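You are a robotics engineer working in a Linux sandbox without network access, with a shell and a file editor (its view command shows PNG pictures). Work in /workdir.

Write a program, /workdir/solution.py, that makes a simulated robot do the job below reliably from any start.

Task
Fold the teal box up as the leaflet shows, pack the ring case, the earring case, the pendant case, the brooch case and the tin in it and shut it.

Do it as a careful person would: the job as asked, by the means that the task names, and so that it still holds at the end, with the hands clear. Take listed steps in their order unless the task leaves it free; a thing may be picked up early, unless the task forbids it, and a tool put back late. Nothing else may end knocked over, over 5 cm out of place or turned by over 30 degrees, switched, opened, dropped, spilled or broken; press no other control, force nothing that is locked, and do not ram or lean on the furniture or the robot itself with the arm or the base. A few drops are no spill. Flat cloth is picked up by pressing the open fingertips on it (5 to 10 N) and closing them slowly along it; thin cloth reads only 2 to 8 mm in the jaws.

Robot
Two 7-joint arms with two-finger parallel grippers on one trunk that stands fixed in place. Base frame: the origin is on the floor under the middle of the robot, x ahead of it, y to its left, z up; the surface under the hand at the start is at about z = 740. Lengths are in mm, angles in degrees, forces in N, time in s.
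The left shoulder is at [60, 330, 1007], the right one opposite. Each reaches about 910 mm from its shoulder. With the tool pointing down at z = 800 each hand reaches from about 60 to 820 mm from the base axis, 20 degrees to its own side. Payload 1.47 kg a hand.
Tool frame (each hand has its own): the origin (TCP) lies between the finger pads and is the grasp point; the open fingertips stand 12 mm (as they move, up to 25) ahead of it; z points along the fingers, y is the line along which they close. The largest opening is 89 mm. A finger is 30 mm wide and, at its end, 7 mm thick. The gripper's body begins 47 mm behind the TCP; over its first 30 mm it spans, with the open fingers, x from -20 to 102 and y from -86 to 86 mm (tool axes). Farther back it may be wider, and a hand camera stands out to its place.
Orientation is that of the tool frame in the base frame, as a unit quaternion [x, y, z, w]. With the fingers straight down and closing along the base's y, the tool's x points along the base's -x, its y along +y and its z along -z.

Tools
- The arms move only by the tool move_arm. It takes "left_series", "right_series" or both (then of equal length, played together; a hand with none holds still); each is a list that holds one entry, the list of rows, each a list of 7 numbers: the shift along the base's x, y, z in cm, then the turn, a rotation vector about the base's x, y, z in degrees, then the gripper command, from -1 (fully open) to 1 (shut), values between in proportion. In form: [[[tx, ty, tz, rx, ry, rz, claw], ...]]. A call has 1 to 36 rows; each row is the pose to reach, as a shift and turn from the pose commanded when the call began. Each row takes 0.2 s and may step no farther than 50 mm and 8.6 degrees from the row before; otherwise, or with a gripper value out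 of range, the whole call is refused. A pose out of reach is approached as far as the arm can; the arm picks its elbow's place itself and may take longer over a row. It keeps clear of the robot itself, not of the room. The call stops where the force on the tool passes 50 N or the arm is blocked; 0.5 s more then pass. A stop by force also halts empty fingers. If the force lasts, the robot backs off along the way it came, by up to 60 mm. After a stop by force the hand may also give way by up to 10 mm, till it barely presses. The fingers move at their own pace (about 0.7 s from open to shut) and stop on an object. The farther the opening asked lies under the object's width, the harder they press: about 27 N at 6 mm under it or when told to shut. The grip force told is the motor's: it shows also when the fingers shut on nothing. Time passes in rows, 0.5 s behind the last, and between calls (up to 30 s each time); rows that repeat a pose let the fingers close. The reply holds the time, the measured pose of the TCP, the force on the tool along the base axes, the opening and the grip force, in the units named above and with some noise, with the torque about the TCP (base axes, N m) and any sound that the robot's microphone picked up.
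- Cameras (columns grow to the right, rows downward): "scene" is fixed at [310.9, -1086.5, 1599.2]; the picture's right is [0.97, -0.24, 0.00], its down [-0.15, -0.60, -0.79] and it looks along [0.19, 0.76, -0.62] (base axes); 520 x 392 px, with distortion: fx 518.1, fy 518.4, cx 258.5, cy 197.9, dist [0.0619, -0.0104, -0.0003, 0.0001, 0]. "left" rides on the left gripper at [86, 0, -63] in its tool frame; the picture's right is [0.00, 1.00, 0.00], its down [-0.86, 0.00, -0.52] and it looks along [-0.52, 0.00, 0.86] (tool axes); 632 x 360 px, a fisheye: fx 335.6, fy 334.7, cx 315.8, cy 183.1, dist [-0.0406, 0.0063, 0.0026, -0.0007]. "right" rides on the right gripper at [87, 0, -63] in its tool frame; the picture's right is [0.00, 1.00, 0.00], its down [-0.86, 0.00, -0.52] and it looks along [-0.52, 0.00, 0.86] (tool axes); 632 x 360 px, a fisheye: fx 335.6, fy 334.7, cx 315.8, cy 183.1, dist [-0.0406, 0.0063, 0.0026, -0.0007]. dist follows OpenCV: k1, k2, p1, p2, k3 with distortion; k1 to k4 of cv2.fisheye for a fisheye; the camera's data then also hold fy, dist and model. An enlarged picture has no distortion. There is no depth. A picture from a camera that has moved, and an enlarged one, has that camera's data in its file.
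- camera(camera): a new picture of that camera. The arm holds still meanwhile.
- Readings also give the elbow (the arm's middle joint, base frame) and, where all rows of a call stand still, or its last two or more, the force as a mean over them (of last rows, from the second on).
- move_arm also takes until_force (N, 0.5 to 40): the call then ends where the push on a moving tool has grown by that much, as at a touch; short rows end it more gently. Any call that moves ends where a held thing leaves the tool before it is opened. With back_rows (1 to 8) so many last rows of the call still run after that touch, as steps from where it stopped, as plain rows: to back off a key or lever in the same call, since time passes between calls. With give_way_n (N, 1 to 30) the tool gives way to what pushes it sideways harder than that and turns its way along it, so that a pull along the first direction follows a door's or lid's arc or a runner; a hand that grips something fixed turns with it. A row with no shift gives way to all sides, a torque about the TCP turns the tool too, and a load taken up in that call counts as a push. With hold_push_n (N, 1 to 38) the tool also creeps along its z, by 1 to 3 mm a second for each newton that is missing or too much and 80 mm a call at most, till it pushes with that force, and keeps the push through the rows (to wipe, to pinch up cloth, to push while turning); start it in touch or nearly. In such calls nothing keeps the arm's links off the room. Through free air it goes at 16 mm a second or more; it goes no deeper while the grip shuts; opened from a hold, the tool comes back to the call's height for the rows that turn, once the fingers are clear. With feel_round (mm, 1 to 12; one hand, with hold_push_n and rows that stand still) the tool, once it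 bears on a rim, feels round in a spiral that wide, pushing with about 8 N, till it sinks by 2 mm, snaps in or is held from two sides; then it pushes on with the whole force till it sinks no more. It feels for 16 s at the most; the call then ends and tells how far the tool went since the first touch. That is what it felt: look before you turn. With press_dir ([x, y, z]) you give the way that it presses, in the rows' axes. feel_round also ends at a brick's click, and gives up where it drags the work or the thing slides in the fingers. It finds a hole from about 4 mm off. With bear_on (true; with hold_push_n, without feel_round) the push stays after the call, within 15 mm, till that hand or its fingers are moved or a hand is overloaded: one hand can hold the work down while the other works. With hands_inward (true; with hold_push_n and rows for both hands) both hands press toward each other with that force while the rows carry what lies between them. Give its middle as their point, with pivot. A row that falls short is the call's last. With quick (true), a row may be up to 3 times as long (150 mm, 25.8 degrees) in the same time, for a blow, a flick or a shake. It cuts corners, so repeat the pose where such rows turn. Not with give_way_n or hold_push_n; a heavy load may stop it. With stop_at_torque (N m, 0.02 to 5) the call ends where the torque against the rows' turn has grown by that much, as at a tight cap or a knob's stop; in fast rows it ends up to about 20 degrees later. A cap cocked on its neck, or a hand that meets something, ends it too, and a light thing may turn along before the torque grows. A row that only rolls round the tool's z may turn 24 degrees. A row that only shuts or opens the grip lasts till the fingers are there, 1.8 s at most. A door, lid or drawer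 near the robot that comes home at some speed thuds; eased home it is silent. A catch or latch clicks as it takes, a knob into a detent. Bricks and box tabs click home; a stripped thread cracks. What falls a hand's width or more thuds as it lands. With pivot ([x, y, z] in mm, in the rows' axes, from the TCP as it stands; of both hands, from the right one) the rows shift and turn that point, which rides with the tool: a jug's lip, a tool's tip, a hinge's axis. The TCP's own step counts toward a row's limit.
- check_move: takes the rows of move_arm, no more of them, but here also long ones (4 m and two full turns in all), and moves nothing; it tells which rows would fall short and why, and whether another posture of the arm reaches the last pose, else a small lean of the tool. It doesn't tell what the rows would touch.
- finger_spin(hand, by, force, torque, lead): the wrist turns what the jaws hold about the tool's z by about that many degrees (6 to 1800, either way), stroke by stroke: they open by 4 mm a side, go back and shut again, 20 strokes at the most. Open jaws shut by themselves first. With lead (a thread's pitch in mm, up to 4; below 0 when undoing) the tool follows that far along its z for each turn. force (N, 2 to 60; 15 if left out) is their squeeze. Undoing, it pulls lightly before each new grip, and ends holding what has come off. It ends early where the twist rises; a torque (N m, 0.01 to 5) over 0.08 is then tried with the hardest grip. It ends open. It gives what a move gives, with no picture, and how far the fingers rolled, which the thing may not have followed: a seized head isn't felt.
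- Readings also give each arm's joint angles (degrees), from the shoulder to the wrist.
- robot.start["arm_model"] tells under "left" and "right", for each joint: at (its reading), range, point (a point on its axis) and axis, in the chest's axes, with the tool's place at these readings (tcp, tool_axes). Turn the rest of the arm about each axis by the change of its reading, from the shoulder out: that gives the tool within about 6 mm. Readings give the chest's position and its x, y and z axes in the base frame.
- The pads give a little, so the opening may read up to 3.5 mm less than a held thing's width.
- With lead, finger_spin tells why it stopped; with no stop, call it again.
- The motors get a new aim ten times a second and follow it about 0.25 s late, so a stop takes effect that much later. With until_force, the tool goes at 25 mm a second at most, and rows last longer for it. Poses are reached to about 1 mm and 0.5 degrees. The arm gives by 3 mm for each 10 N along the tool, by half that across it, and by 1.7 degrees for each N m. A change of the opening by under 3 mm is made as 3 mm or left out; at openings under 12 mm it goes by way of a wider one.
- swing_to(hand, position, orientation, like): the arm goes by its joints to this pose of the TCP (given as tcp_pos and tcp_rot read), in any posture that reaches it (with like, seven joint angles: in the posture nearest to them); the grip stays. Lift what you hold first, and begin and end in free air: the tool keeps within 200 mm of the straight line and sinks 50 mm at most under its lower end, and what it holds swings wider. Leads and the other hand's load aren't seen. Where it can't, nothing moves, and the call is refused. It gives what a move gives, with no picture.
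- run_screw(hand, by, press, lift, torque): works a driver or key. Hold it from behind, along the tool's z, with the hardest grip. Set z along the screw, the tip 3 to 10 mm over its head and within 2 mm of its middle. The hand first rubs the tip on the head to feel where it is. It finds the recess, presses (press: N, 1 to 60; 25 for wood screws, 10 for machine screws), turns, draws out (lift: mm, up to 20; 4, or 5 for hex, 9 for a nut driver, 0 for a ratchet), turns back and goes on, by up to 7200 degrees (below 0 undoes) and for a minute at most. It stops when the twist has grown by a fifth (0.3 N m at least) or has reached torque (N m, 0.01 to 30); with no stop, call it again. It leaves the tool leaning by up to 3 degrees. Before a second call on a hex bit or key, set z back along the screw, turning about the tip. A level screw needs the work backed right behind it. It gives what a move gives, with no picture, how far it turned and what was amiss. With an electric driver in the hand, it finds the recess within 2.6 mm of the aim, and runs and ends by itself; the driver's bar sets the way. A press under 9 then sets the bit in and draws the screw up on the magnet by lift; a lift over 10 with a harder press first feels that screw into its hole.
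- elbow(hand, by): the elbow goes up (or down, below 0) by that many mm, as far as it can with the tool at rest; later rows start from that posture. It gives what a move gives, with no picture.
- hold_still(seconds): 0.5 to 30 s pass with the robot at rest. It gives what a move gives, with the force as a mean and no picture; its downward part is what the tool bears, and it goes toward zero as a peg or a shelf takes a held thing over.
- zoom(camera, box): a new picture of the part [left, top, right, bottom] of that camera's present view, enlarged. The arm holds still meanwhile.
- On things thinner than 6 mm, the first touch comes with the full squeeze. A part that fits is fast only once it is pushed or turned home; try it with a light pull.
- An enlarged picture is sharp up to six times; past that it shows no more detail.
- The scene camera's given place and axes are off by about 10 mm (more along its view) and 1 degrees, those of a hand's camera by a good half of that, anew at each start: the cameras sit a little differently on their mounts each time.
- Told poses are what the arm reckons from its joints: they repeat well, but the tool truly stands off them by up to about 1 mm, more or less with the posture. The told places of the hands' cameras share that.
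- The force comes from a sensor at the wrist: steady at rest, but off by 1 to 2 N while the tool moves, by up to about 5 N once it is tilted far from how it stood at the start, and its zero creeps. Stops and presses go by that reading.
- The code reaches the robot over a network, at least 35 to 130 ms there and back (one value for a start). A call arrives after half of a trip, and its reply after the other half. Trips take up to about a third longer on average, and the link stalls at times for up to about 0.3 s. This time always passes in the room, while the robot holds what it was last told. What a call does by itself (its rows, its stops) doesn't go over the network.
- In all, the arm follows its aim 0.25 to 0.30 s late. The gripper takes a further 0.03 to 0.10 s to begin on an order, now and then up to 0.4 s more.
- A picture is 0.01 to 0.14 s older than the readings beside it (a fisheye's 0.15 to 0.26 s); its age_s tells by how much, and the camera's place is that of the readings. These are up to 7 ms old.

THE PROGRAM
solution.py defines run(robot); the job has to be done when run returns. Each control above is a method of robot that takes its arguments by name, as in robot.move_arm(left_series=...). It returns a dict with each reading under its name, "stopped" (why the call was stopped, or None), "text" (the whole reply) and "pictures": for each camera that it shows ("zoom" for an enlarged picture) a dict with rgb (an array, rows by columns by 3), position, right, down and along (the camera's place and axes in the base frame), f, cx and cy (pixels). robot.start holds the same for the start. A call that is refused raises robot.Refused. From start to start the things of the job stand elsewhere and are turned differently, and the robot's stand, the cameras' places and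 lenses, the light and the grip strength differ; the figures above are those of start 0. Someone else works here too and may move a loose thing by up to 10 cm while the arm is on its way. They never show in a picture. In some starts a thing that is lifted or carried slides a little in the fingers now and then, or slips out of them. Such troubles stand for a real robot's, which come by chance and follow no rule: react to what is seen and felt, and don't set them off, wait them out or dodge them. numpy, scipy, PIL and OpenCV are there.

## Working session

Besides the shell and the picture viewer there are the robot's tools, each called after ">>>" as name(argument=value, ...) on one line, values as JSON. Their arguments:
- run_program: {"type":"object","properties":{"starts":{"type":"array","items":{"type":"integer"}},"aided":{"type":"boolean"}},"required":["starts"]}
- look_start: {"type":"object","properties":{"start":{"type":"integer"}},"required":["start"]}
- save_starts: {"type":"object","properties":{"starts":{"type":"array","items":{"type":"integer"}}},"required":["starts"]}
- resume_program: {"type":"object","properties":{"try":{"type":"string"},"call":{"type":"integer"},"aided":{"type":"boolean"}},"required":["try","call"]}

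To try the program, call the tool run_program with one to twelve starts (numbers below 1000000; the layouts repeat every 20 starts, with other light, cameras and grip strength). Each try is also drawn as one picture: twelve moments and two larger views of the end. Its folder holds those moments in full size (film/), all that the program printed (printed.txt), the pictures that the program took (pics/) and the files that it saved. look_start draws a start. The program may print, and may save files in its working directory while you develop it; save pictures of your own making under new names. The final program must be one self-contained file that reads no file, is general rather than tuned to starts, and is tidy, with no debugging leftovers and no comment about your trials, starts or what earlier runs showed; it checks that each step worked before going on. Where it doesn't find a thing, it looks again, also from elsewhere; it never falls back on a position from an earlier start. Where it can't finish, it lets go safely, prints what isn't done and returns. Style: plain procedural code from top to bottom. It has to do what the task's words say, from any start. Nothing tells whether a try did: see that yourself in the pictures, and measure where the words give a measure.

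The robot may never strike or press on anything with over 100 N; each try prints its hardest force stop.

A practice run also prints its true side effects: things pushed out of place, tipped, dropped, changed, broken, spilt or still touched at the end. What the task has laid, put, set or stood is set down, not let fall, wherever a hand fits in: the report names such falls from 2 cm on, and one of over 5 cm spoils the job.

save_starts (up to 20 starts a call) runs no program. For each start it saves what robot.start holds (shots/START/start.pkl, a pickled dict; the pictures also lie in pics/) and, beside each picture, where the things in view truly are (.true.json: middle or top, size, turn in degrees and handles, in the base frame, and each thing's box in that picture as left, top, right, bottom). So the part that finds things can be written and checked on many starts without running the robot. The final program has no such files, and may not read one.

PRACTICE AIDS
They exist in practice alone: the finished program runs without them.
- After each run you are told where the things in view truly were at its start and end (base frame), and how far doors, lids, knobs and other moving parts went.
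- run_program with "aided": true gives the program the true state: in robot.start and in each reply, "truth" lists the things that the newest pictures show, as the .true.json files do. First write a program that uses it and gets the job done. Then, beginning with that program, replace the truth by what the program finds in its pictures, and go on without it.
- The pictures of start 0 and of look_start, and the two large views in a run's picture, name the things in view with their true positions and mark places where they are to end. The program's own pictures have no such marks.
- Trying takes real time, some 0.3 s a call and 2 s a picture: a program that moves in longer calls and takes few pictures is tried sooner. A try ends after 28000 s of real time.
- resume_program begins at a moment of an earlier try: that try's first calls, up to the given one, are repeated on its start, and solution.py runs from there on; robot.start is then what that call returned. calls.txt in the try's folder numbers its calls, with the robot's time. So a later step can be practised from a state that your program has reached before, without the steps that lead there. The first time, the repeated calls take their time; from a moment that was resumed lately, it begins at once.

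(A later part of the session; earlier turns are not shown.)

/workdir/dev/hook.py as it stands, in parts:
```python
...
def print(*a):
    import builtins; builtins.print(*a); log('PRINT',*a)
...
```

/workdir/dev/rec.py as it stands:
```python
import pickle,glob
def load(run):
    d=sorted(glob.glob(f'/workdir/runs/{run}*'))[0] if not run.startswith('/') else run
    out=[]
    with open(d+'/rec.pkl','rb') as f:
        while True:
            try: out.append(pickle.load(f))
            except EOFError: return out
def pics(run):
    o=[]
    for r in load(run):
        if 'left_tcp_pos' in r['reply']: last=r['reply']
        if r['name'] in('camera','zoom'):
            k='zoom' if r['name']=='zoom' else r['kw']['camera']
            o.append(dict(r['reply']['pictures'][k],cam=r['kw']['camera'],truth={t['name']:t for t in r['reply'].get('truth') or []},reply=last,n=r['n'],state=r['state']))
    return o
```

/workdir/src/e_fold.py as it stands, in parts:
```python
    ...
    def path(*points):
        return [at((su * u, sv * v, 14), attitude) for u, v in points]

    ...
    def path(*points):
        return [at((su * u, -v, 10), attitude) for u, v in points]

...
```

```bash
cd /workdir; dev/L 054_start1 200 | grep -v 'share\|item\|  err' | head -60; dev/L 054_start4 200 | sed -n '/MARK fold_front_wall/,$p' | grep -v '^      T  fw=[89]' 
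```

```text
=== 054_start1
  LOC 29 [452.7 140.7 -36.2] err [ 0.1 -1.2  0.1] 
MARK fold_sides  call 29 t 44.4 [8, 6, 0, 118, 0, 56, 40] [47, 2, 2, 124, 0, 54, 154]
MARK slide_box  call 29 t 44.4 [8, 6, 0, 118, 0, 56, 40] [47, 2, 2, 124, 0, 54, 154]
  LOC 33 [452.8 141.  -36.2] err [ 0.2 -0.9  0. ] 
  LOC 42 [452.3 140.5 -36.2] err [-0.3 -1.4  0. ] 
  LOC 46 [451.9 142.8 -35.7] err [-0.7  0.9  0.5] 
  LOC 55 [451.9 142.8 -35.7] err [-0.7  0.9  0.6] 
  LOC 66 [455.3 140.  -36.1] err [ 0.4 -1.   0.1] 
  LOC 70 [455.5 140.1 -36.1] err [ 0.7 -0.8  0.1] 
  LOC 79 [454.5 140.3 -35.9] err [-0.5 -0.7  0.4] 
  LOC 83 [454.1 141.8 -35.8] err [-0.9  0.7  0.5] 
  LOC 92 [458.3 141.4 -36. ] err [3.4 0.4 0.3] 
  LOC 103 [456.7 139.2 -35.9] err [ 0.6 -0.9  0.1] 
  LOC 107 [456.8 139.3 -35.9] err [ 0.8 -0.7  0.1] 
  LOC 116 [455.5 139.5 -35.7] err [-0.6 -0.5  0.4] 
  LOC 120 [454.5 139.3 -35.7] err [-1.5 -0.9  0.3] 
  LOC 129 [460.  140.6 -35.8] err [4.  0.4 0.1] 
  LOC 140 [457.8 137.9 -35.4] err [ 0.4 -1.5  0.3] 
MARK fold_side far call 140 t 198.7 [6, -5, -1, 132, 0, 53, 56] [41, 4, 4, 122, 0, 55, 132]
  LOC 146 [456.9 138.4 -35.7] err [-0.5 -1.   0. ] 
  LOC 156 [457.6 138.7 -35.5] err [-0.7 -1.1  0.1] 
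  carry 38 8.8 3.1 [148.7  37.   37.6]
  carry 60 4.7 3.1 [142.8  34.4  36.6]
  over 147 138.0 [ 2.3 -0.6  6.3]
  over 150 139.5 [ 3.  -0.6  6.8]
  over 153 141.3 [ 1.8 -0.9  8.8]
  over 156 142.9 [ 2.7 -1.2  9.8]
  over 159 144.8 [ 1.8 -1.5 11.6]
  over 162 147.1 [ 1.8 -1.4 12.2]
  LOC 193 [456.5 139.5 -34.3] err [-2.5 -0.5  0. ] fs=85/83 fbe=-10/0
MARK fold_side near call 193 t 275.3 [12, 7, -4, 118, 0, 55, 41] [64, 26, -11, 126, 26, 11, 156]
  LOC 201 [457.8 140.1 -33.8] err [-1.1  0.8  0.5] fs=85/82 ffe=-10/0 fbe=-10/0
  LOC 211 [458.9 140.  -33.8] err [-0.1  0.8  0.5] fs=85/82 ffe=-10/0
PRINT near side: the robot refused: it found no way there; nothing moved
  LOC 218 [457.6 138.4 -34.1] err [-1.3 -0.9  0.3] ffe=-10/0 fbe=-10/0
MARK fold_side near call 218 t 309.2 [4, 7, 3, 118, 0, 56, 42] [70, 2, -22, 122, 1, 56, 150]
  LOC 222 [457.9 140.5 -33.8] err [-1.1  1.2  0.6] fs=85/82 ffe=-10/0 fbe=-10/0
  LOC 232 [458.7 140.1 -33.8] err [-0.3  0.7  0.5] fs=85/83 ffe=-10/0 fbe=-10/0
PRINT near side: the robot refused: it found no way there; nothing moved
  LOC 240 [456.7 139.1 -34. ] err [-1.3 -0.5  0.2] ffe=-10/0 fbe=-10/0
MARK fold_side near call 240 t 336.7 [5, 6, 3, 118, 0, 55, 43] [69, 3, -22, 122, 2, 54, 148]
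  LOC 244 [457.3 140.4 -33.7] err [-0.8  0.9  0.5] fs=85/82 ffe=-10/0 fbe=-10/0
  LOC 254 [457.9 140.1 -33.8] err [-0.1  0.3  0.4] fs=85/83 ffe=-10/0
PRINT near side: the robot refused: it found no way there; nothing moved
  LOC 261 [456.5 139.  -33.9] err [-0.7 -1.   0. ] ffe=-10/0 fbe=-10/0
MARK fold_side near call 261 t 364.3 [5, 6, 3, 118, -1, 56, 43] [69, 2, -22, 122, 1, 56, 149]
  LOC 265 [456.5 141.1 -33.5] err [-0.7  1.2  0.5] fs=85/82 ffe=-10/0 fbe=-10/0
  LOC 275 [457.6 140.3 -33.7] err [0.4 0.3 0.3] fs=85/83 ffe=-10/0 fbe=-10/0
PRINT near side: the robot refused: it found no way there; nothing moved
  LOC 282 [455.8 139.5 -33.8] err [-1.  -1.   0.2] fs=85/83 ffe=-10/0 fbe=-10/0
MARK give_up  call 282 t 390.6 [5, 6, 2, 118, 0, 55, 42] [69, 2, -22, 121, 1, 58, 149]
PRINT Stopped: the near side would not stay folded. Not done: the sides, the ears, the front wall, the back wall, the wings and the flap, packing, shutting.
MARK end call 284 t 394.6 [5, 6, 2, 118, 0, 57, 42] [69, 1, -22, 120, 0, 59, 149]
MARK fold_front_wall  call 195 t 314.5 [27, -2, -3, 128, 0, 54, 93] [26, 20, 7, 131, 32, 21, 94]
  carry 38 14.7 3.9 [-41.4 199.5  36. ]
  carry 60 24.5 9.1 [-41.5 192.2  42.1]
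front up [0.1 0.2 2.8]
roll 40 80 [-40.1  67.1  81.4] 58.1 [-0.6 -0.8  3.3]
roll 39 68 [-40.   67.2  69.6] 58.1 [-0.3 -0.8  3. ]
roll 40 57 [-39.9  65.3  62.5] 58.8 [-2.7 -2.9 10. ]
roll 43 49 [-39.8  64.7  56. ] 54.4 [-2.9 -3.7 12.8]
roll 46 41 [-39.9  62.4  47.9] 45.5 [-2.7 -4.5 12.3]
roll 51 34 [-39.2  63.8  43.6] 40.0 [-5.5 -2.3 19.6]
roll 57 28 [-39.1  65.8  40.6] 35.9 [-7.  -1.5 23. ]
roll 64 22 [-38.9  68.2  34.2] 31.4 [-7.4 -2.8 24. ]
roll 70 15 [-39.1  71.2  28.9] 25.9 [-8.5 -1.7 27.8]
roll 73 8 [-37.6  75.9  18.5] 15.5 [-7.5  1.8 28.7]
sink [-42.7  77.4   8.1] 12.9 [ 3.2 -1.8  3.4]
sink [-43.2  77.4   6.9] 12.9 [-1.1 -1.8  4.2]
   call 241 t 377.1 stopped in row 3 (left hand): the held thing left the tool;  []
sink [-43.4  78.6   4.5] 13.7 [ 0.2  2.9 -0.1]
MARK lock_front  call 245 t 381.8 [34, 15, 0, 135, 0, 30, -145] [27, 20, 7, 131, 31, 20, 94]
press [-39.3  85.7  25.1] 15.2 [-0.2 -7.7  3.3]
press [-37.8  87.   19.2] 15.2 [-1.3 -9.3 17.2]
   call 258 t 397.1  ['heard: click, click']
press [-36.7  87.   15.8] 14.8 [-1.3 -8.1 25.8]
home [-36.3  86.4  14.9] 14.4 [-3.  -1.1 30.2]
home [-35.2  85.1  12.9] 14.1 [-0.8  0.6 40.9]
home [-35.8  86.1  13.9] 14.1 [ 1.8 -1.4 32.8]
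MARK tuck_ear right far call 268 t 406.7 [21, 38, 4, 98, 14, 78, -162] [29, 6, 3, 130, 22, 35, 104]
  tuck [ 80.6 -44.5   9.9] [-0.9 -0.3 -0.3]
  tuck [ 82.3 -44.   10.5] [-3.6  0.2  0.9]
  tuck [ 83.5 -43.5  10.6] [-8.5 -1.3  3.3]
MARK tuck_ear right near call 277 t 427.2 [21, 38, 4, 98, 14, 78, -162] [43, 9, -19, 125, 18, 38, 100]
  tuck [-81.  -45.    9.5] [1.  0.1 0.3]
  tuck [-83.5 -44.6  10.3] [ 2.3 -0.5  1.1]
  tuck [-84.  -44.6  11. ] [ 6.4 -0.8  0.6]
    share 0.9
  LOC 296 [466.4   4.3  -0.6] err [ 0.8 -0.6 -0.8] fw=90/90 wt=88/90 iw=92/90 ffe=90/90 fbe=98/98 nfe=90/90 nbe=97/97
MARK fold_back_wall  call 296 t 463.8 [28, -2, -4, 128, 0, 54, 93] [35, -1, -11, 127, 0, 54, 92]
MARK slide_box  call 296 t 463.8 [28, -2, -4, 128, 0, 54, 93] [35, -1, -11, 127, 0, 54, 92]
MARK raise_back  call 296 t 463.8 [28, -2, -4, 128, 0, 54, 93] [35, -1, -11, 127, 0, 54, 92]
    share 0.8
  LOC 302 [467.7   4.3  -0.5] err [ 1.9 -0.5 -0.5] fbe=98/98 ns=89/90 nbe=97/97
    share 0.7
  LOC 312 [469.   -0.3  -0.2] err [ 1.7 -0.7 -0.5] fs=89/90 fbe=98/98 ns=89/90 nbe=97/97
MARK pinch_flap right call 312 t 485.1 [48, 44, 2, 92, 18, 31, 34] [-8, -8, 3, 135, 1, 53, 63]
  carry 38 14.5 3.5 [  30.  -335.6   31.1]
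pinched [  29.6 -310.2   18.1] 3.3 [-0.1  1.9  2. ]
      T  f=43 fs=89 fbe=98 ns=89 nbe=97 (array([-1.3,  0.1]), np.float64(0.4), 0)
    share 0.7
  LOC 340 [468.   -1.1   0. ] err [-0.5  1.  -0.1] fw=90/90 wt=88/90 iw=92/90 f=44/47 ffe=90/90 fbe=98/98 ns=89/90 nfe=90/90 nbe=97/97
    share 0.6
  LOC 350 [468.9  -0.7  -0.1] err [ 0.2  1.7 -0.2] wt=88/90 iw=92/90 f=44/48 fbe=98/98 ns=89/90 nfe=90/90 nbe=97/93
MARK pull_up right call 350 t 544.8 [44, 21, -4, 129, 20, 25, 23] [-20, 26, 2, 123, 50, 60, -56]
  pull 6 213.2 2.5 -0.2 3.0
  pull 14 214.5 4.3 0.2 3.0
  pull 24 214.8 5.7 0.8 3.0
  pull 36 214.5 5.0 1.1 3.3
  pull 50 214.4 4.5 1.3 3.0
  pull 64 214.7 8.6 1.4 3.0
  pull 76 212.9 6.1 1.6 3.0
  pull 84 212.4 5.6 1.6 3.0
  pull 90 212.1 5.9 1.7 3.0
  pull 95 211.6 5.6 1.5 3.3
      T  wt=88 iw=92 bw=91 l=6 f=-9 fbe=98 ns=89 nfe=90 nbe=97 (array([-0.1, -2.5]), np.float64(0.1), 0)
    share 0.7
  LOC 368 [469.3  -3.5  -0. ] err [ 0.3 -1.2 -0. ] f=44/48 nbe=97/93
    share 0.6
  LOC 378 [469.4  -2.7   0. ] err [ 0.4 -0.4  0. ] f=44/46 fbe=98/98 nbe=97/93
MARK fold_lid  call 382 t 597.1 [70, 44, -11, 91, -12, 36, 162] [-10, -7, 4, 134, 0, 53, 62]
MARK fold_wing far call 382 t 597.1 [70, 44, -11, 91, -12, 36, 162] [-10, -7, 4, 134, 0, 53, 62]
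  carry 38 10.3 3.7 [ 139.7 -231.4   32.9]
  carry 60 6.6 2.5 [ 136.3 -231.8   34.5]
  over 171 166.2 [-1.3 -0.2  2.1]
  over 174 168.8 [-1.1 -0.3  2.6]
  over 177 169.2 [-2.9 -0.8  7.2]
  over 180 169.5 [-5.  -1.2 11.5]
    share 0.8
  LOC 414 [471.4  -3.8  -0.5] err [ 2.8 -1.5 -0.8] f=23/25 fbe=97/98 fww=98/98 ns=89/90 nbe=97/93
MARK fold_wing near call 414 t 651.5 [70, 44, -11, 91, -12, 37, 162] [-9, -7, 3, 134, 0, 53, 62]
    share 0.9
  LOC 420 [470.7  -3.9  -0.5] err [ 1.6 -1.6 -0.6] f=23/25 fs=89/90 fbe=97/98 fww=98/97 nbe=97/93
    share 0.9
  LOC 430 [468.7  -4.5  -0.2] err [-0.6 -2.3 -0.3] f=23/26 fs=89/90 fbe=97/98 fww=98/97 ns=89/90 nbe=97/93
  carry 38 13.6 4.1 [-139.7 -232.3   30.2]
  carry 60 7.2 3.5 [-135.2 -231.9   32.1]
  over 171 165.2 [-1.7  1.   2.7]
  over 174 168.1 [-1.1  0.1  2.8]
  over 177 169.6 [-2.8 -0.3  6.6]
    share 0.9
  LOC 461 [467.7  -4.6   0.1] err [-0.9 -2.2 -0.2] f=23/26 fbe=97/98 fww=98/97 ns=89/90 nbe=97/93 nww=98/99
MARK fold_flap  call 461 t 722.4 [41, 53, 9, 77, 8, 37, 39] [-9, -8, 2, 134, 0, 53, 62]
    share 0.9
  LOC 467 [470.1  -4.2  -0.4] err [ 1.4 -2.5 -0.5] f=23/26 fs=89/90 fbe=97/98 fww=98/98 ns=89/90 nbe=97/93 nww=98/96
    share 0.9
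  LOC 477 [471.4  -6.7  -0.4] err [ 1.2 -3.  -0.3] iw=92/90 f=23/27 fs=89/90 fbe=97/98 fww=98/99 ns=89/90 nbe=97/93 nww=98/98
  carry 60 0.8 2.9 [  -1.6 -327.    30.4]
  over 116 110.0 [-1.2 -2.3  2.1]
  over 119 113.1 [-0.2 -2.6  1.2]
  over 122 116.9 [ 0.  -1.9  2.1]
    share 0.8
  LOC 501 [471.6  -2.5  -0.2] err [ 1.8  1.2 -0.2] iw=92/90 f=64/68 fs=89/90 fbe=97/97 fww=98/99 ns=89/90 nbe=97/93 nww=98/97
MARK pack_things  call 502 t 784.4 [48, 28, 0, 98, 19, 41, 34] [-9, -7, 3, 134, 0, 53, 62]
MARK pack ring case call 505 t 788.5 [3, -6, 4, 133, 1, 53, 74] [-9, -7, 3, 134, 0, 53, 62]
  grasp ring case left cost 2.0 fingers [   0.    0. -100.] camera 68.2 46
    item ring case 0.7 [639.4 229.4 -20.2] (46, 46, 32)
      err ring case [2.4 3.4] -0.2 z 756.0 tilt 0 box [164.7 229. ]
  grasp ring case left cost 2.1 fingers [   0.    0. -100.] camera 69.8 46
  gripped 44.8 [ 0.1 -0.1  0.3]
  slot ring case [-63.  26.   3.] room 7.8
    share 0.9
  LOC 517 [471.4  -2.1  -0.5] err [ 1.6  1.2 -0.6] fw=90/90 wt=87/90 iw=92/90 f=64/67 fs=89/90 ffe=90/90 fbe=97/97 ns=89/90 nbe=97/93
  slot ring case [-63.  26.   3.] room 7.8
  set ring case [-62.7  25.6  22.1] 0.2 44.8 [-1.1  0.5  4.5]
    item ring case 0.9 [404.   24.  -91.2] (46, 46, 32)
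      err ring case [-1.  0.] -1.2 z 759.0 tilt 0 box [-66.6  25.6]
MARK pack earring case call 524 t 818.9 [39, 3, 2, 124, 0, 53, 41] [-9, -7, 3, 134, 0, 53, 62]
  grasp earring case left cost 4.7 fingers [   0.    0. -100.] camera 65.2 42
    item earring case 0.8 [371.4 266.6  65.6] (55, 42, 26)
      err earring case [ 0.4 -0.4] -0.4 z 753.0 tilt 0 box [-102.5  268.3]
  grasp earring case left cost 1.9 fingers [   0.    0. -100.] camera 65.6 42
  gripped 41.1 [-0.1 -0.2  0.2]
  slot earring case [ 0. 28.  3.] room 6.7
    share 0.8
  LOC 536 [471.2  -3.3  -0.5] err [ 1.4  0.4 -0.7] fw=90/90 wt=87/90 iw=92/90 f=64/67 fs=89/90 ffe=90/90 fbe=97/97 ns=89/90 nbe=97/93
    item ring case 0 None (46, 46, 32)
  slot earring case [ 0. 28.  3.] room 6.7
   call 539 t 846.2 stopped in row 21 (left hand): the force on the tool changed []
  set earring case [ 0.4 28.1 16.1] 0.2 41.1 [-1.3  1.3  3.7]
    item earring case 1.2 [471.4  24.6  -1.2] (55, 42, 26)
      err earring case [-0.6 -0.4] -1.2 z 756.0 tilt 0 box [ 0.6 28.3]
MARK pack pendant case call 543 t 850.6 [37, 12, 0, 113, 0, 55, 36] [-9, -7, 3, 134, 0, 53, 62]
  grasp pendant case left cost 1.8 fingers [   0.   -0. -100.] camera -24.4 70
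    item pendant case 1.0 [542.6 330.6  66.4] (70, 46, 26)
      err pendant case [-0.4  0.6] 0.4 z 753.0 tilt 0 box [ 69.  333.9]
  grasp pendant case left cost 0.6 fingers [   0.   -0. -100.] camera -23.6 70
  gripped 68.8 [-0.2 -0.   0.5]
  slot pendant case [ 39. -39.   3.] room 7.2
   call 552 t 866.2 stopped (left hand): the held thing left the tool; the comma []
    share 0.8
  LOC 555 [472.2  -1.4  -0.6] err [ 2.5  2.4 -0.5] fw=90/90 wt=87/90 iw=92/90 f=64/64 fs=89/90 ffe=90/90 fbe=87/97 ns=89/90 nbe=97/93
    item ring case 1.0 [404.6  26.  -91.2] (46, 46, 32)
    item earring case 1.3 [473.2  26.6  -1.2] (55, 42, 26)
      err ring case [-0.4  2. ] -0.2 z 759.0 tilt 0 box [-67.5  24.8]
      err earring case [1.2 1.6] -1.2 z 756.0 tilt 0 box [-0.5 26.4]
  slot pendant case [ 39. -39.   3.] room 7.2
  set pendant case [ 39.2 -39.3 103.5] 89.7 61.4 [0. 0. 0.]
    item pendant case 1.3 [526.  -40.   62.8] (70, 46, 26)
      err pendant case [1. 0.] 0.8 z 756.0 tilt 180 box [ 53.1 -38. ]
MARK pack brooch case call 561 t 874.1 [35, 25, 5, 95, -2, 59, -50] [-9, -7, 3, 134, 0, 53, 62]
  grasp brooch case right cost 1.7 fingers [   0.   -0. -100.] camera -41.0 50
    item brooch case 0.9 [ 315.4 -428.6  -42.2] (50, 50, 28)
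      err brooch case [-1.6 -0.6] -1.2 z 754.0 tilt 0 box [-151.  -428.1]
  grasp brooch case right cost 0.6 fingers [   0.   -0. -100.] camera -42.2 50
   call 569 t 888.9 stopped in row 9 (right hand): the force on the tool changed []
    item brooch case 0.7 [ 300.6 -490.   -41. ] (50, 50, 28)
      err brooch case [-1.4 -1. ] -2.0 z 754.0 tilt 0 box [-165.3 -489.2]
  grasp brooch case right cost 0.2 fingers [   0.   -0. -100.] camera -41.0 50
    item brooch case 0.9 [ 300.6 -489.4  -38.6] (50, 50, 28)
      err brooch case [-1.4 -0.4] 0.4 z 754.0 tilt 0 box [-165.3 -489.2]
  grasp brooch case right cost 0.2 fingers [   0.   -0. -100.] camera -38.6 50
  gripped 48.8 [-0.1  0.2  0.4]
  slot brooch case [-48. -38.   3.] room 9.2
    share 0.8
  LOC 585 [470.1  -3.4  -0.5] err [ 0.2  0.3 -0.5] fw=90/90 wt=87/90 iw=92/90 fs=89/90 fbe=87/96 ns=89/90 nfe=90/90 nbe=97/94
    item ring case 0.9 [402.   24.6   0. ] (46, 46, 32)
    item earring case 1.3 [471.4  24.   -1.6] (55, 42, 26)
    item pendant case 0.8 [506.8 -50.4 -23.8] (70, 46, 26)
      err ring case [-3.   0.6] 1.0 z 759.0 tilt 0 box [-65.3  26.8]
      err earring case [-0.6 -1. ] -1.6 z 756.0 tilt 0 box [ 1.7 28.4]
      err pendant case [-18.2 -10.4] 4.2 z 756.0 tilt 180 box [ 55.2 -36.1]
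  slot brooch case [-51. -38.   3.] room 5.3
   call 588 t 918.8 stopped in row 21 (right hand): the force on the tool change []
  set brooch case [-51.1 -38.2  17.4] -0.4 48.8 [-0.9 -0.6  2.7]
    item brooch case 0.9 [416.6 -40.6 -86.4] (50, 50, 28)
      err brooch case [-1.4  0.4] 4.6 z 757.0 tilt 0 box [-51.8 -38. ]
MARK pack tin call 592 t 923.3 [10, -6, -2, 133, 0, 53, 75] [37, 3, 2, 125, 0, 52, -50]
  grasp tin right cost 2.9 fingers [   0.    0. -100.] camera 73.8 47
    item tin 0.7 [ 580.  -402.   -61.8] (47, 47, 24)
      err tin [-1. -1.] -35.8 z 752.0 tilt 0 box [ 114.3 -396.7]
  grasp tin right cost 2.4 fingers [   0.    0. -100.] camera 58.2 47
  grasp tin right cost 2.4 fingers [   0.    0. -100.] camera 58.2 47
    item tin 0.8 [ 580. -402.  -83.] (47, 47, 24)
      err tin [-1. -1.] 33.0 z 752.0 tilt 0 box [ 114.3 -396.7]
  grasp tin right cost 1.9 fingers [   0.    0. -100.] camera 37.0 47
  grasp tin right cost 1.9 fingers [   0.    0. -100.] camera 37.0 47
    item tin 0.7 [ 580.  -402.     9.8] (47, 47, 24)
      err tin [-1. -1.] 35.8 z 752.0 tilt 0 box [ 114.3 -396.7]
  grasp tin right cost 1.3 fingers [   0.    0. -100.] camera 39.8 47
  gripped 46.6 [-0.2 -0.1  0.3]
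  slot tin [63. 26.  3.] room 4.7
    share 0.7
  LOC 611 [469.5  -2.6  -0.9] err [-0.3  1.1 -0.9] fw=90/90 wt=87/90 iw=92/90 fs=89/90 ffe=90/90 fbe=87/96 fww=98/102 ns=89/90 nbe=97/93 nww=98/98
    item ring case 0 None (46, 46, 32)
    item earring case 1.2 [469.4  24.   -3. ] (55, 42, 26)
    item pendant case 1.4 [524.  -42.   61.6] (70, 46, 26)
    item brooch case 0 None (50, 50, 28)
      err earring case [-2.6 -1. ] -3.0 z 756.0 tilt 0 box [ 2.1 27.6]
      err pendant case [-1. -2.] -0.4 z 756.0 tilt 180 box [ 56.1 -36.5]
  slot tin [63. 29.  3.] room -5.0
MARK give_up  call 611 t 949.6 [10, -6, -2, 133, 0, 53, 75] [38, 13, 0, 110, 0, 57, 39]
  set tin [  33.2 -408.7   11. ] 0.1 46.6 [-0.7  1.   4.2]
PRINT Stopped: there is no room for the tin in the box. Not done: packing, shutting.
MARK end call 618 t 967.6 [10, -7, -2, 132, 0, 55, 75] [6, 0, -16, 129, 0, 52, -50]
```

```bash
cd /workdir; cat > dev/calls.py <<'E'
import sys; sys.path.insert(0,'/workdir/dev')
from rec import *
import numpy as np
np.set_printoptions(suppress=True,linewidth=220,precision=1)
R=load(sys.argv[1]); a,b=int(sys.argv[2]),int(sys.argv[3]); hands=sys.argv[4:] or ['left','right']
for r in R:
    y=r['reply']
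    if a<=r['n']<=b and 'left_tcp_pos' in y:
        print(r['n'],r['name'][:5],y['time'],''.join(k[0] for k in r['kw'] if 'series' in k) or r['kw'].get('hand','')[:1],*[f"{h[0]} {np.array(y[h+'_tcp_pos'])} F{np.array(y.get(h+'_mean force',y[h+'_contact_force']))} g{y[h+'_finger_gap']}"+(f" q{np.round(y[h+'_joint angles']).astype(int)}" if len(hands)==1 else '') for h in hands],(y['stopped'] or '')[:70])
E
python3 dev/calls.py 054_start1 30 66;  python3 dev/calls.py 054_start4 544 560 left; python3 dev/calls.py 054_start4 562 572 right
```

```text
30 swing 49.1 r l [539.9 262.6 914.6] F[ 0.   0.1 -0.2] g0.0 r [352.1   3.7 910.3] F[ 0.  -0.3  0.1] g0.0 
31 move_ 50.3 r l [539.9 262.6 914.7] F[-0.1  0.  -0.1] g0.0 r [352.2   3.8 879.1] F[ 0.1 -0.1 -0.4] g0.0 
34 move_ 52.4 r l [539.9 262.7 914.7] F[-0.1  0.  -0.1] g0.0 r [352.    3.6 843.7] F[ 0.1 -0.2 -0.1] g0.0 
35 move_ 56.4 r l [539.9 262.6 914.7] F[-0.1  0.1 -0.1] g0.0 r [352.4   3.9 769.2] F[-0.1 -0.2  0.1] g0.0 
36 move_ 57.6 r l [539.9 262.6 914.7] F[-0.   0.  -0.1] g0.0 r [352.6   3.9 767.3] F[-0.8 -0.9  2.7] g0.0 
37 move_ 58.8 r l [539.8 262.6 914.7] F[-0.1 -0.  -0.1] g0.0 r [352.5   3.9 767.2] F[-0.7 -1.4  6.1] g0.0 
38 move_ 60.0 r l [539.7 262.6 914.8] F[-0.1  0.  -0.2] g0.0 r [352.5   3.9 767. ] F[-2.8 -3.6 12.8] g0.0 
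39 move_ 61.1 r l [539.7 262.7 914.8] F[-0.   0.  -0.1] g0.0 r [352.4   3.8 767. ] F[-1.5 -1.  14.3] g0.0 
40 move_ 62.3 r l [539.7 262.6 914.8] F[-0.1  0.  -0.1] g0.0 r [352.4   3.7 767. ] F[-1.4 -1.3 17.6] g0.0 
43 swing 63.9 l l [458.  148.5 910.3] F[ 0.2  0.5 -0.2] g0.0 r [352.3   3.7 767. ] F[-1.1 -0.8 17.1] g0.0 
44 move_ 65.1 l l [458.3 148.5 879.2] F[ 0.3 -0.1 -0.4] g0.0 r [352.4   3.7 767. ] F[-1.3 -1.3 17.6] g0.0 
47 move_ 67.2 l l [457.7 150.6 844.6] F[ 0.1 -0.1 -0.2] g0.0 r [352.4   3.7 767. ] F[-1.3 -1.2 17.6] g0.0 
48 move_ 71.2 l l [457.4 151.  769.4] F[ 0.  -0.2 -0.1] g0.0 r [352.4   3.7 767. ] F[-1.2 -1.3 17.6] g0.0 
49 move_ 72.4 l l [457.4 151.  767.1] F[-0.  -0.2  0.4] g0.0 r [352.4   3.7 767. ] F[-1.2 -1.3 17.5] g0.0 
50 move_ 73.6 l l [457.4 151.  766.8] F[-4.2  1.9 10.8] g0.0 r [352.3   3.7 767. ] F[-0.8 -1.1 17.2] g0.0 
51 move_ 74.8 l l [457.3 151.  766.8] F[-2.4  1.1 13.6] g0.0 r [352.3   3.7 767. ] F[-0.8 -1.1 17.2] g0.0 
52 move_ 75.9 l l [457.2 151.1 766.8] F[-0.2  0.1 15.8] g0.0 r [352.4   3.7 767. ] F[-0.8 -1.  17.3] g0.0 
53 move_ 77.1 l l [457.2 151.1 766.7] F[-1.   0.4 18. ] g0.0 r [352.3   3.7 767. ] F[-0.7 -1.  17.2] g0.0 
56 move_ 81.7 lr l [439.6 158.8 766.8] F[ 7.8 -0.8 14.4] g0.0 r [376.1  -9.6 766.9] F[-10.9   2.9  20.7] g0.0 
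57 move_ 85.1 l l [439.6 158.5 879.9] F[-0.   0.1  0. ] g0.0 r [378.1  -9.8 766.8] F[-7.5  1.7 19.7] g0.0 
58 move_ 88.3 r l [439.8 158.5 879.6] F[-0.1 -0.  -0.2] g0.0 r [377.9  -9.8 879.4] F[ 0.1 -0.3  0.2] g0.0 
59 move_ 89.5 l l [439.5 158.7 910.4] F[-0.3  0.3  0.3] g0.0 r [377.9  -9.9 879.3] F[ 0.1 -0.2  0.1] g0.0 
60 swing 90.6 l l [479.  294.  914.4] F[ 0.1  0.2 -0.1] g0.0 r [378.6  -9.2 879.2] F[ 0.2 -0.4  0.2] g0.0 
61 move_ 91.8 l l [479.2 293.5 914.5] F[-0.1  0.1 -0.1] g0.0 r [378.5 -10.  879.2] F[ 0.2 -0.2  0.1] g0.0 
62 move_ 92.9 r l [479.2 293.6 914.5] F[-0.1  0.  -0.1] g0.0 r [378.3  -9.9 910.2] F[ 0.1 -0.3  0.5] g0.0 
63 swing 94.2 r l [479.2 293.7 914.5] F[-0.1  0.3 -0.1] g0.0 r [385.2   8.6 914.4] F[ 0.1 -0.1  0. ] g0.0 
64 move_ 95.4 r l [479.2 293.6 914.5] F[-0.   0.1 -0.1] g0.0 r [385.3   8.3 914.4] F[ 0.2 -0.1  0.1] g0.0 
544 swing 852.9 l l [545.6 329.5 909.7] F[ 0.1 -0.6 -0.1] g47.4 q[  2   7  -2 119   1  55 -25] 
545 move_ 854.3 l l [546.  329.7 851. ] F[ 0.3 -0.3 -0.5] g85.8 q[  2  12  -2 123   1  46 -25] 
547 move_ 856.1 l l [542.3 330.7 816.2] F[ 0.1 -0.3 -0.1] g85.8 q[  2  15  -2 125   1  40 -25] 
548 move_ 858.8 l l [542.6 330.8 771. ] F[ 0.  -0.4 -0.1] g85.8 q[  2  21  -2 126   2  33 -25] 
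549 move_ 861.1 l l [542.7 330.8 771.5] F[-0.  -0.3  0.4] g68.8 q[  2  21  -2 126   2  33 -25] 
550 move_ 862.5 l l [542.3 330.4 800.9] F[ 0.  -0.4 -0.5] g68.8 q[  2  17  -2 125   1  38 -25] 
551 move_ 864.7 l l [542.9 330.4 910.7] F[-0.1 -0.6 -0.2] g68.8 q[  2   6  -2 120   0  54 -24] 
552 swing 866.2 l l [481.9  13.7 910.3] F[-0.7 -2.5 -0.1] g61.4 q[ 34  14   3 109  -1  58 -49] stopped (left hand): the held thing left the tool; the commanded pose 
553 move_ 867.4 l l [473.5   1.8 909.7] F[-0.1 -0.6 -0. ] g61.4 q[ 35  14   4 109  -1  57 -50] 
556 swing 869.4 l l [510.9 -41.1 909.8] F[-0.1 -0.4 -0.1] g61.4 q[ 36  25   4  94  -2  62 -50] 
557 move_ 870.7 l l [511.  -41.1 863.9] F[ 0.3 -0.5 -0.4] g61.4 q[ 36  28   5  97  -2  55 -50] 
558 move_ 872.5 l l [511.  -41.1 863.9] F[ 0.  -0.5 -0.1] g74.7 q[ 36  28   4  97  -2  55 -50] 
559 move_ 874.1 l l [510.5 -41.2 894.7] F[ 0.2 -0.4  0. ] g74.7 q[ 35  25   5  95  -2  59 -50] 
562 move_ 875.6 l r [ 469.6 -377.1  913.9] F[-0.3 -0.5  0. ] g0.0 q[ -9  -7   3 134   0  53  62] 
563 swing 878.8 l r [ 469.6 -377.   913.9] F[-0.1 -0.6  0.1] g0.0 q[ -9  -7   3 134   0  53  62] 
564 move_ 881.4 l r [ 469.6 -377.   913.9] F[-0.2 -0.5  0. ] g0.0 q[ -9  -7   3 134   0  53  62] 
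565 swing 883.0 r r [ 313.5 -428.8  909.9] F[ 0.  -0.7 -0.1] g0.0 q[-15 -38  -6 159  -4  58  23] 
566 move_ 884.8 r r [ 313.7 -428.7  857. ] F[-0.  -0.6 -0.1] g65.9 q[-16 -31  -6 164  -4  46  23] 
568 move_ 886.6 r r [ 315.4 -428.5  821.8] F[-0.1 -0.6 -0.1] g65.9 q[-16 -24  -7 167  -4  37  24] 
569 move_ 888.9 r r [ 316.  -428.8  787.9] F[-0.3 -0.7  0.5] g65.9 q[-15 -15  -7 168  -4  28  24] stopped in row 9 (right hand): the force on the tool changed by as muc
570 move_ 891.1 r r [ 315.7 -428.9  877.4] F[-0.3 -0.5  0.1] g65.9 q[-16 -33  -6 162  -4  51  24] 
```

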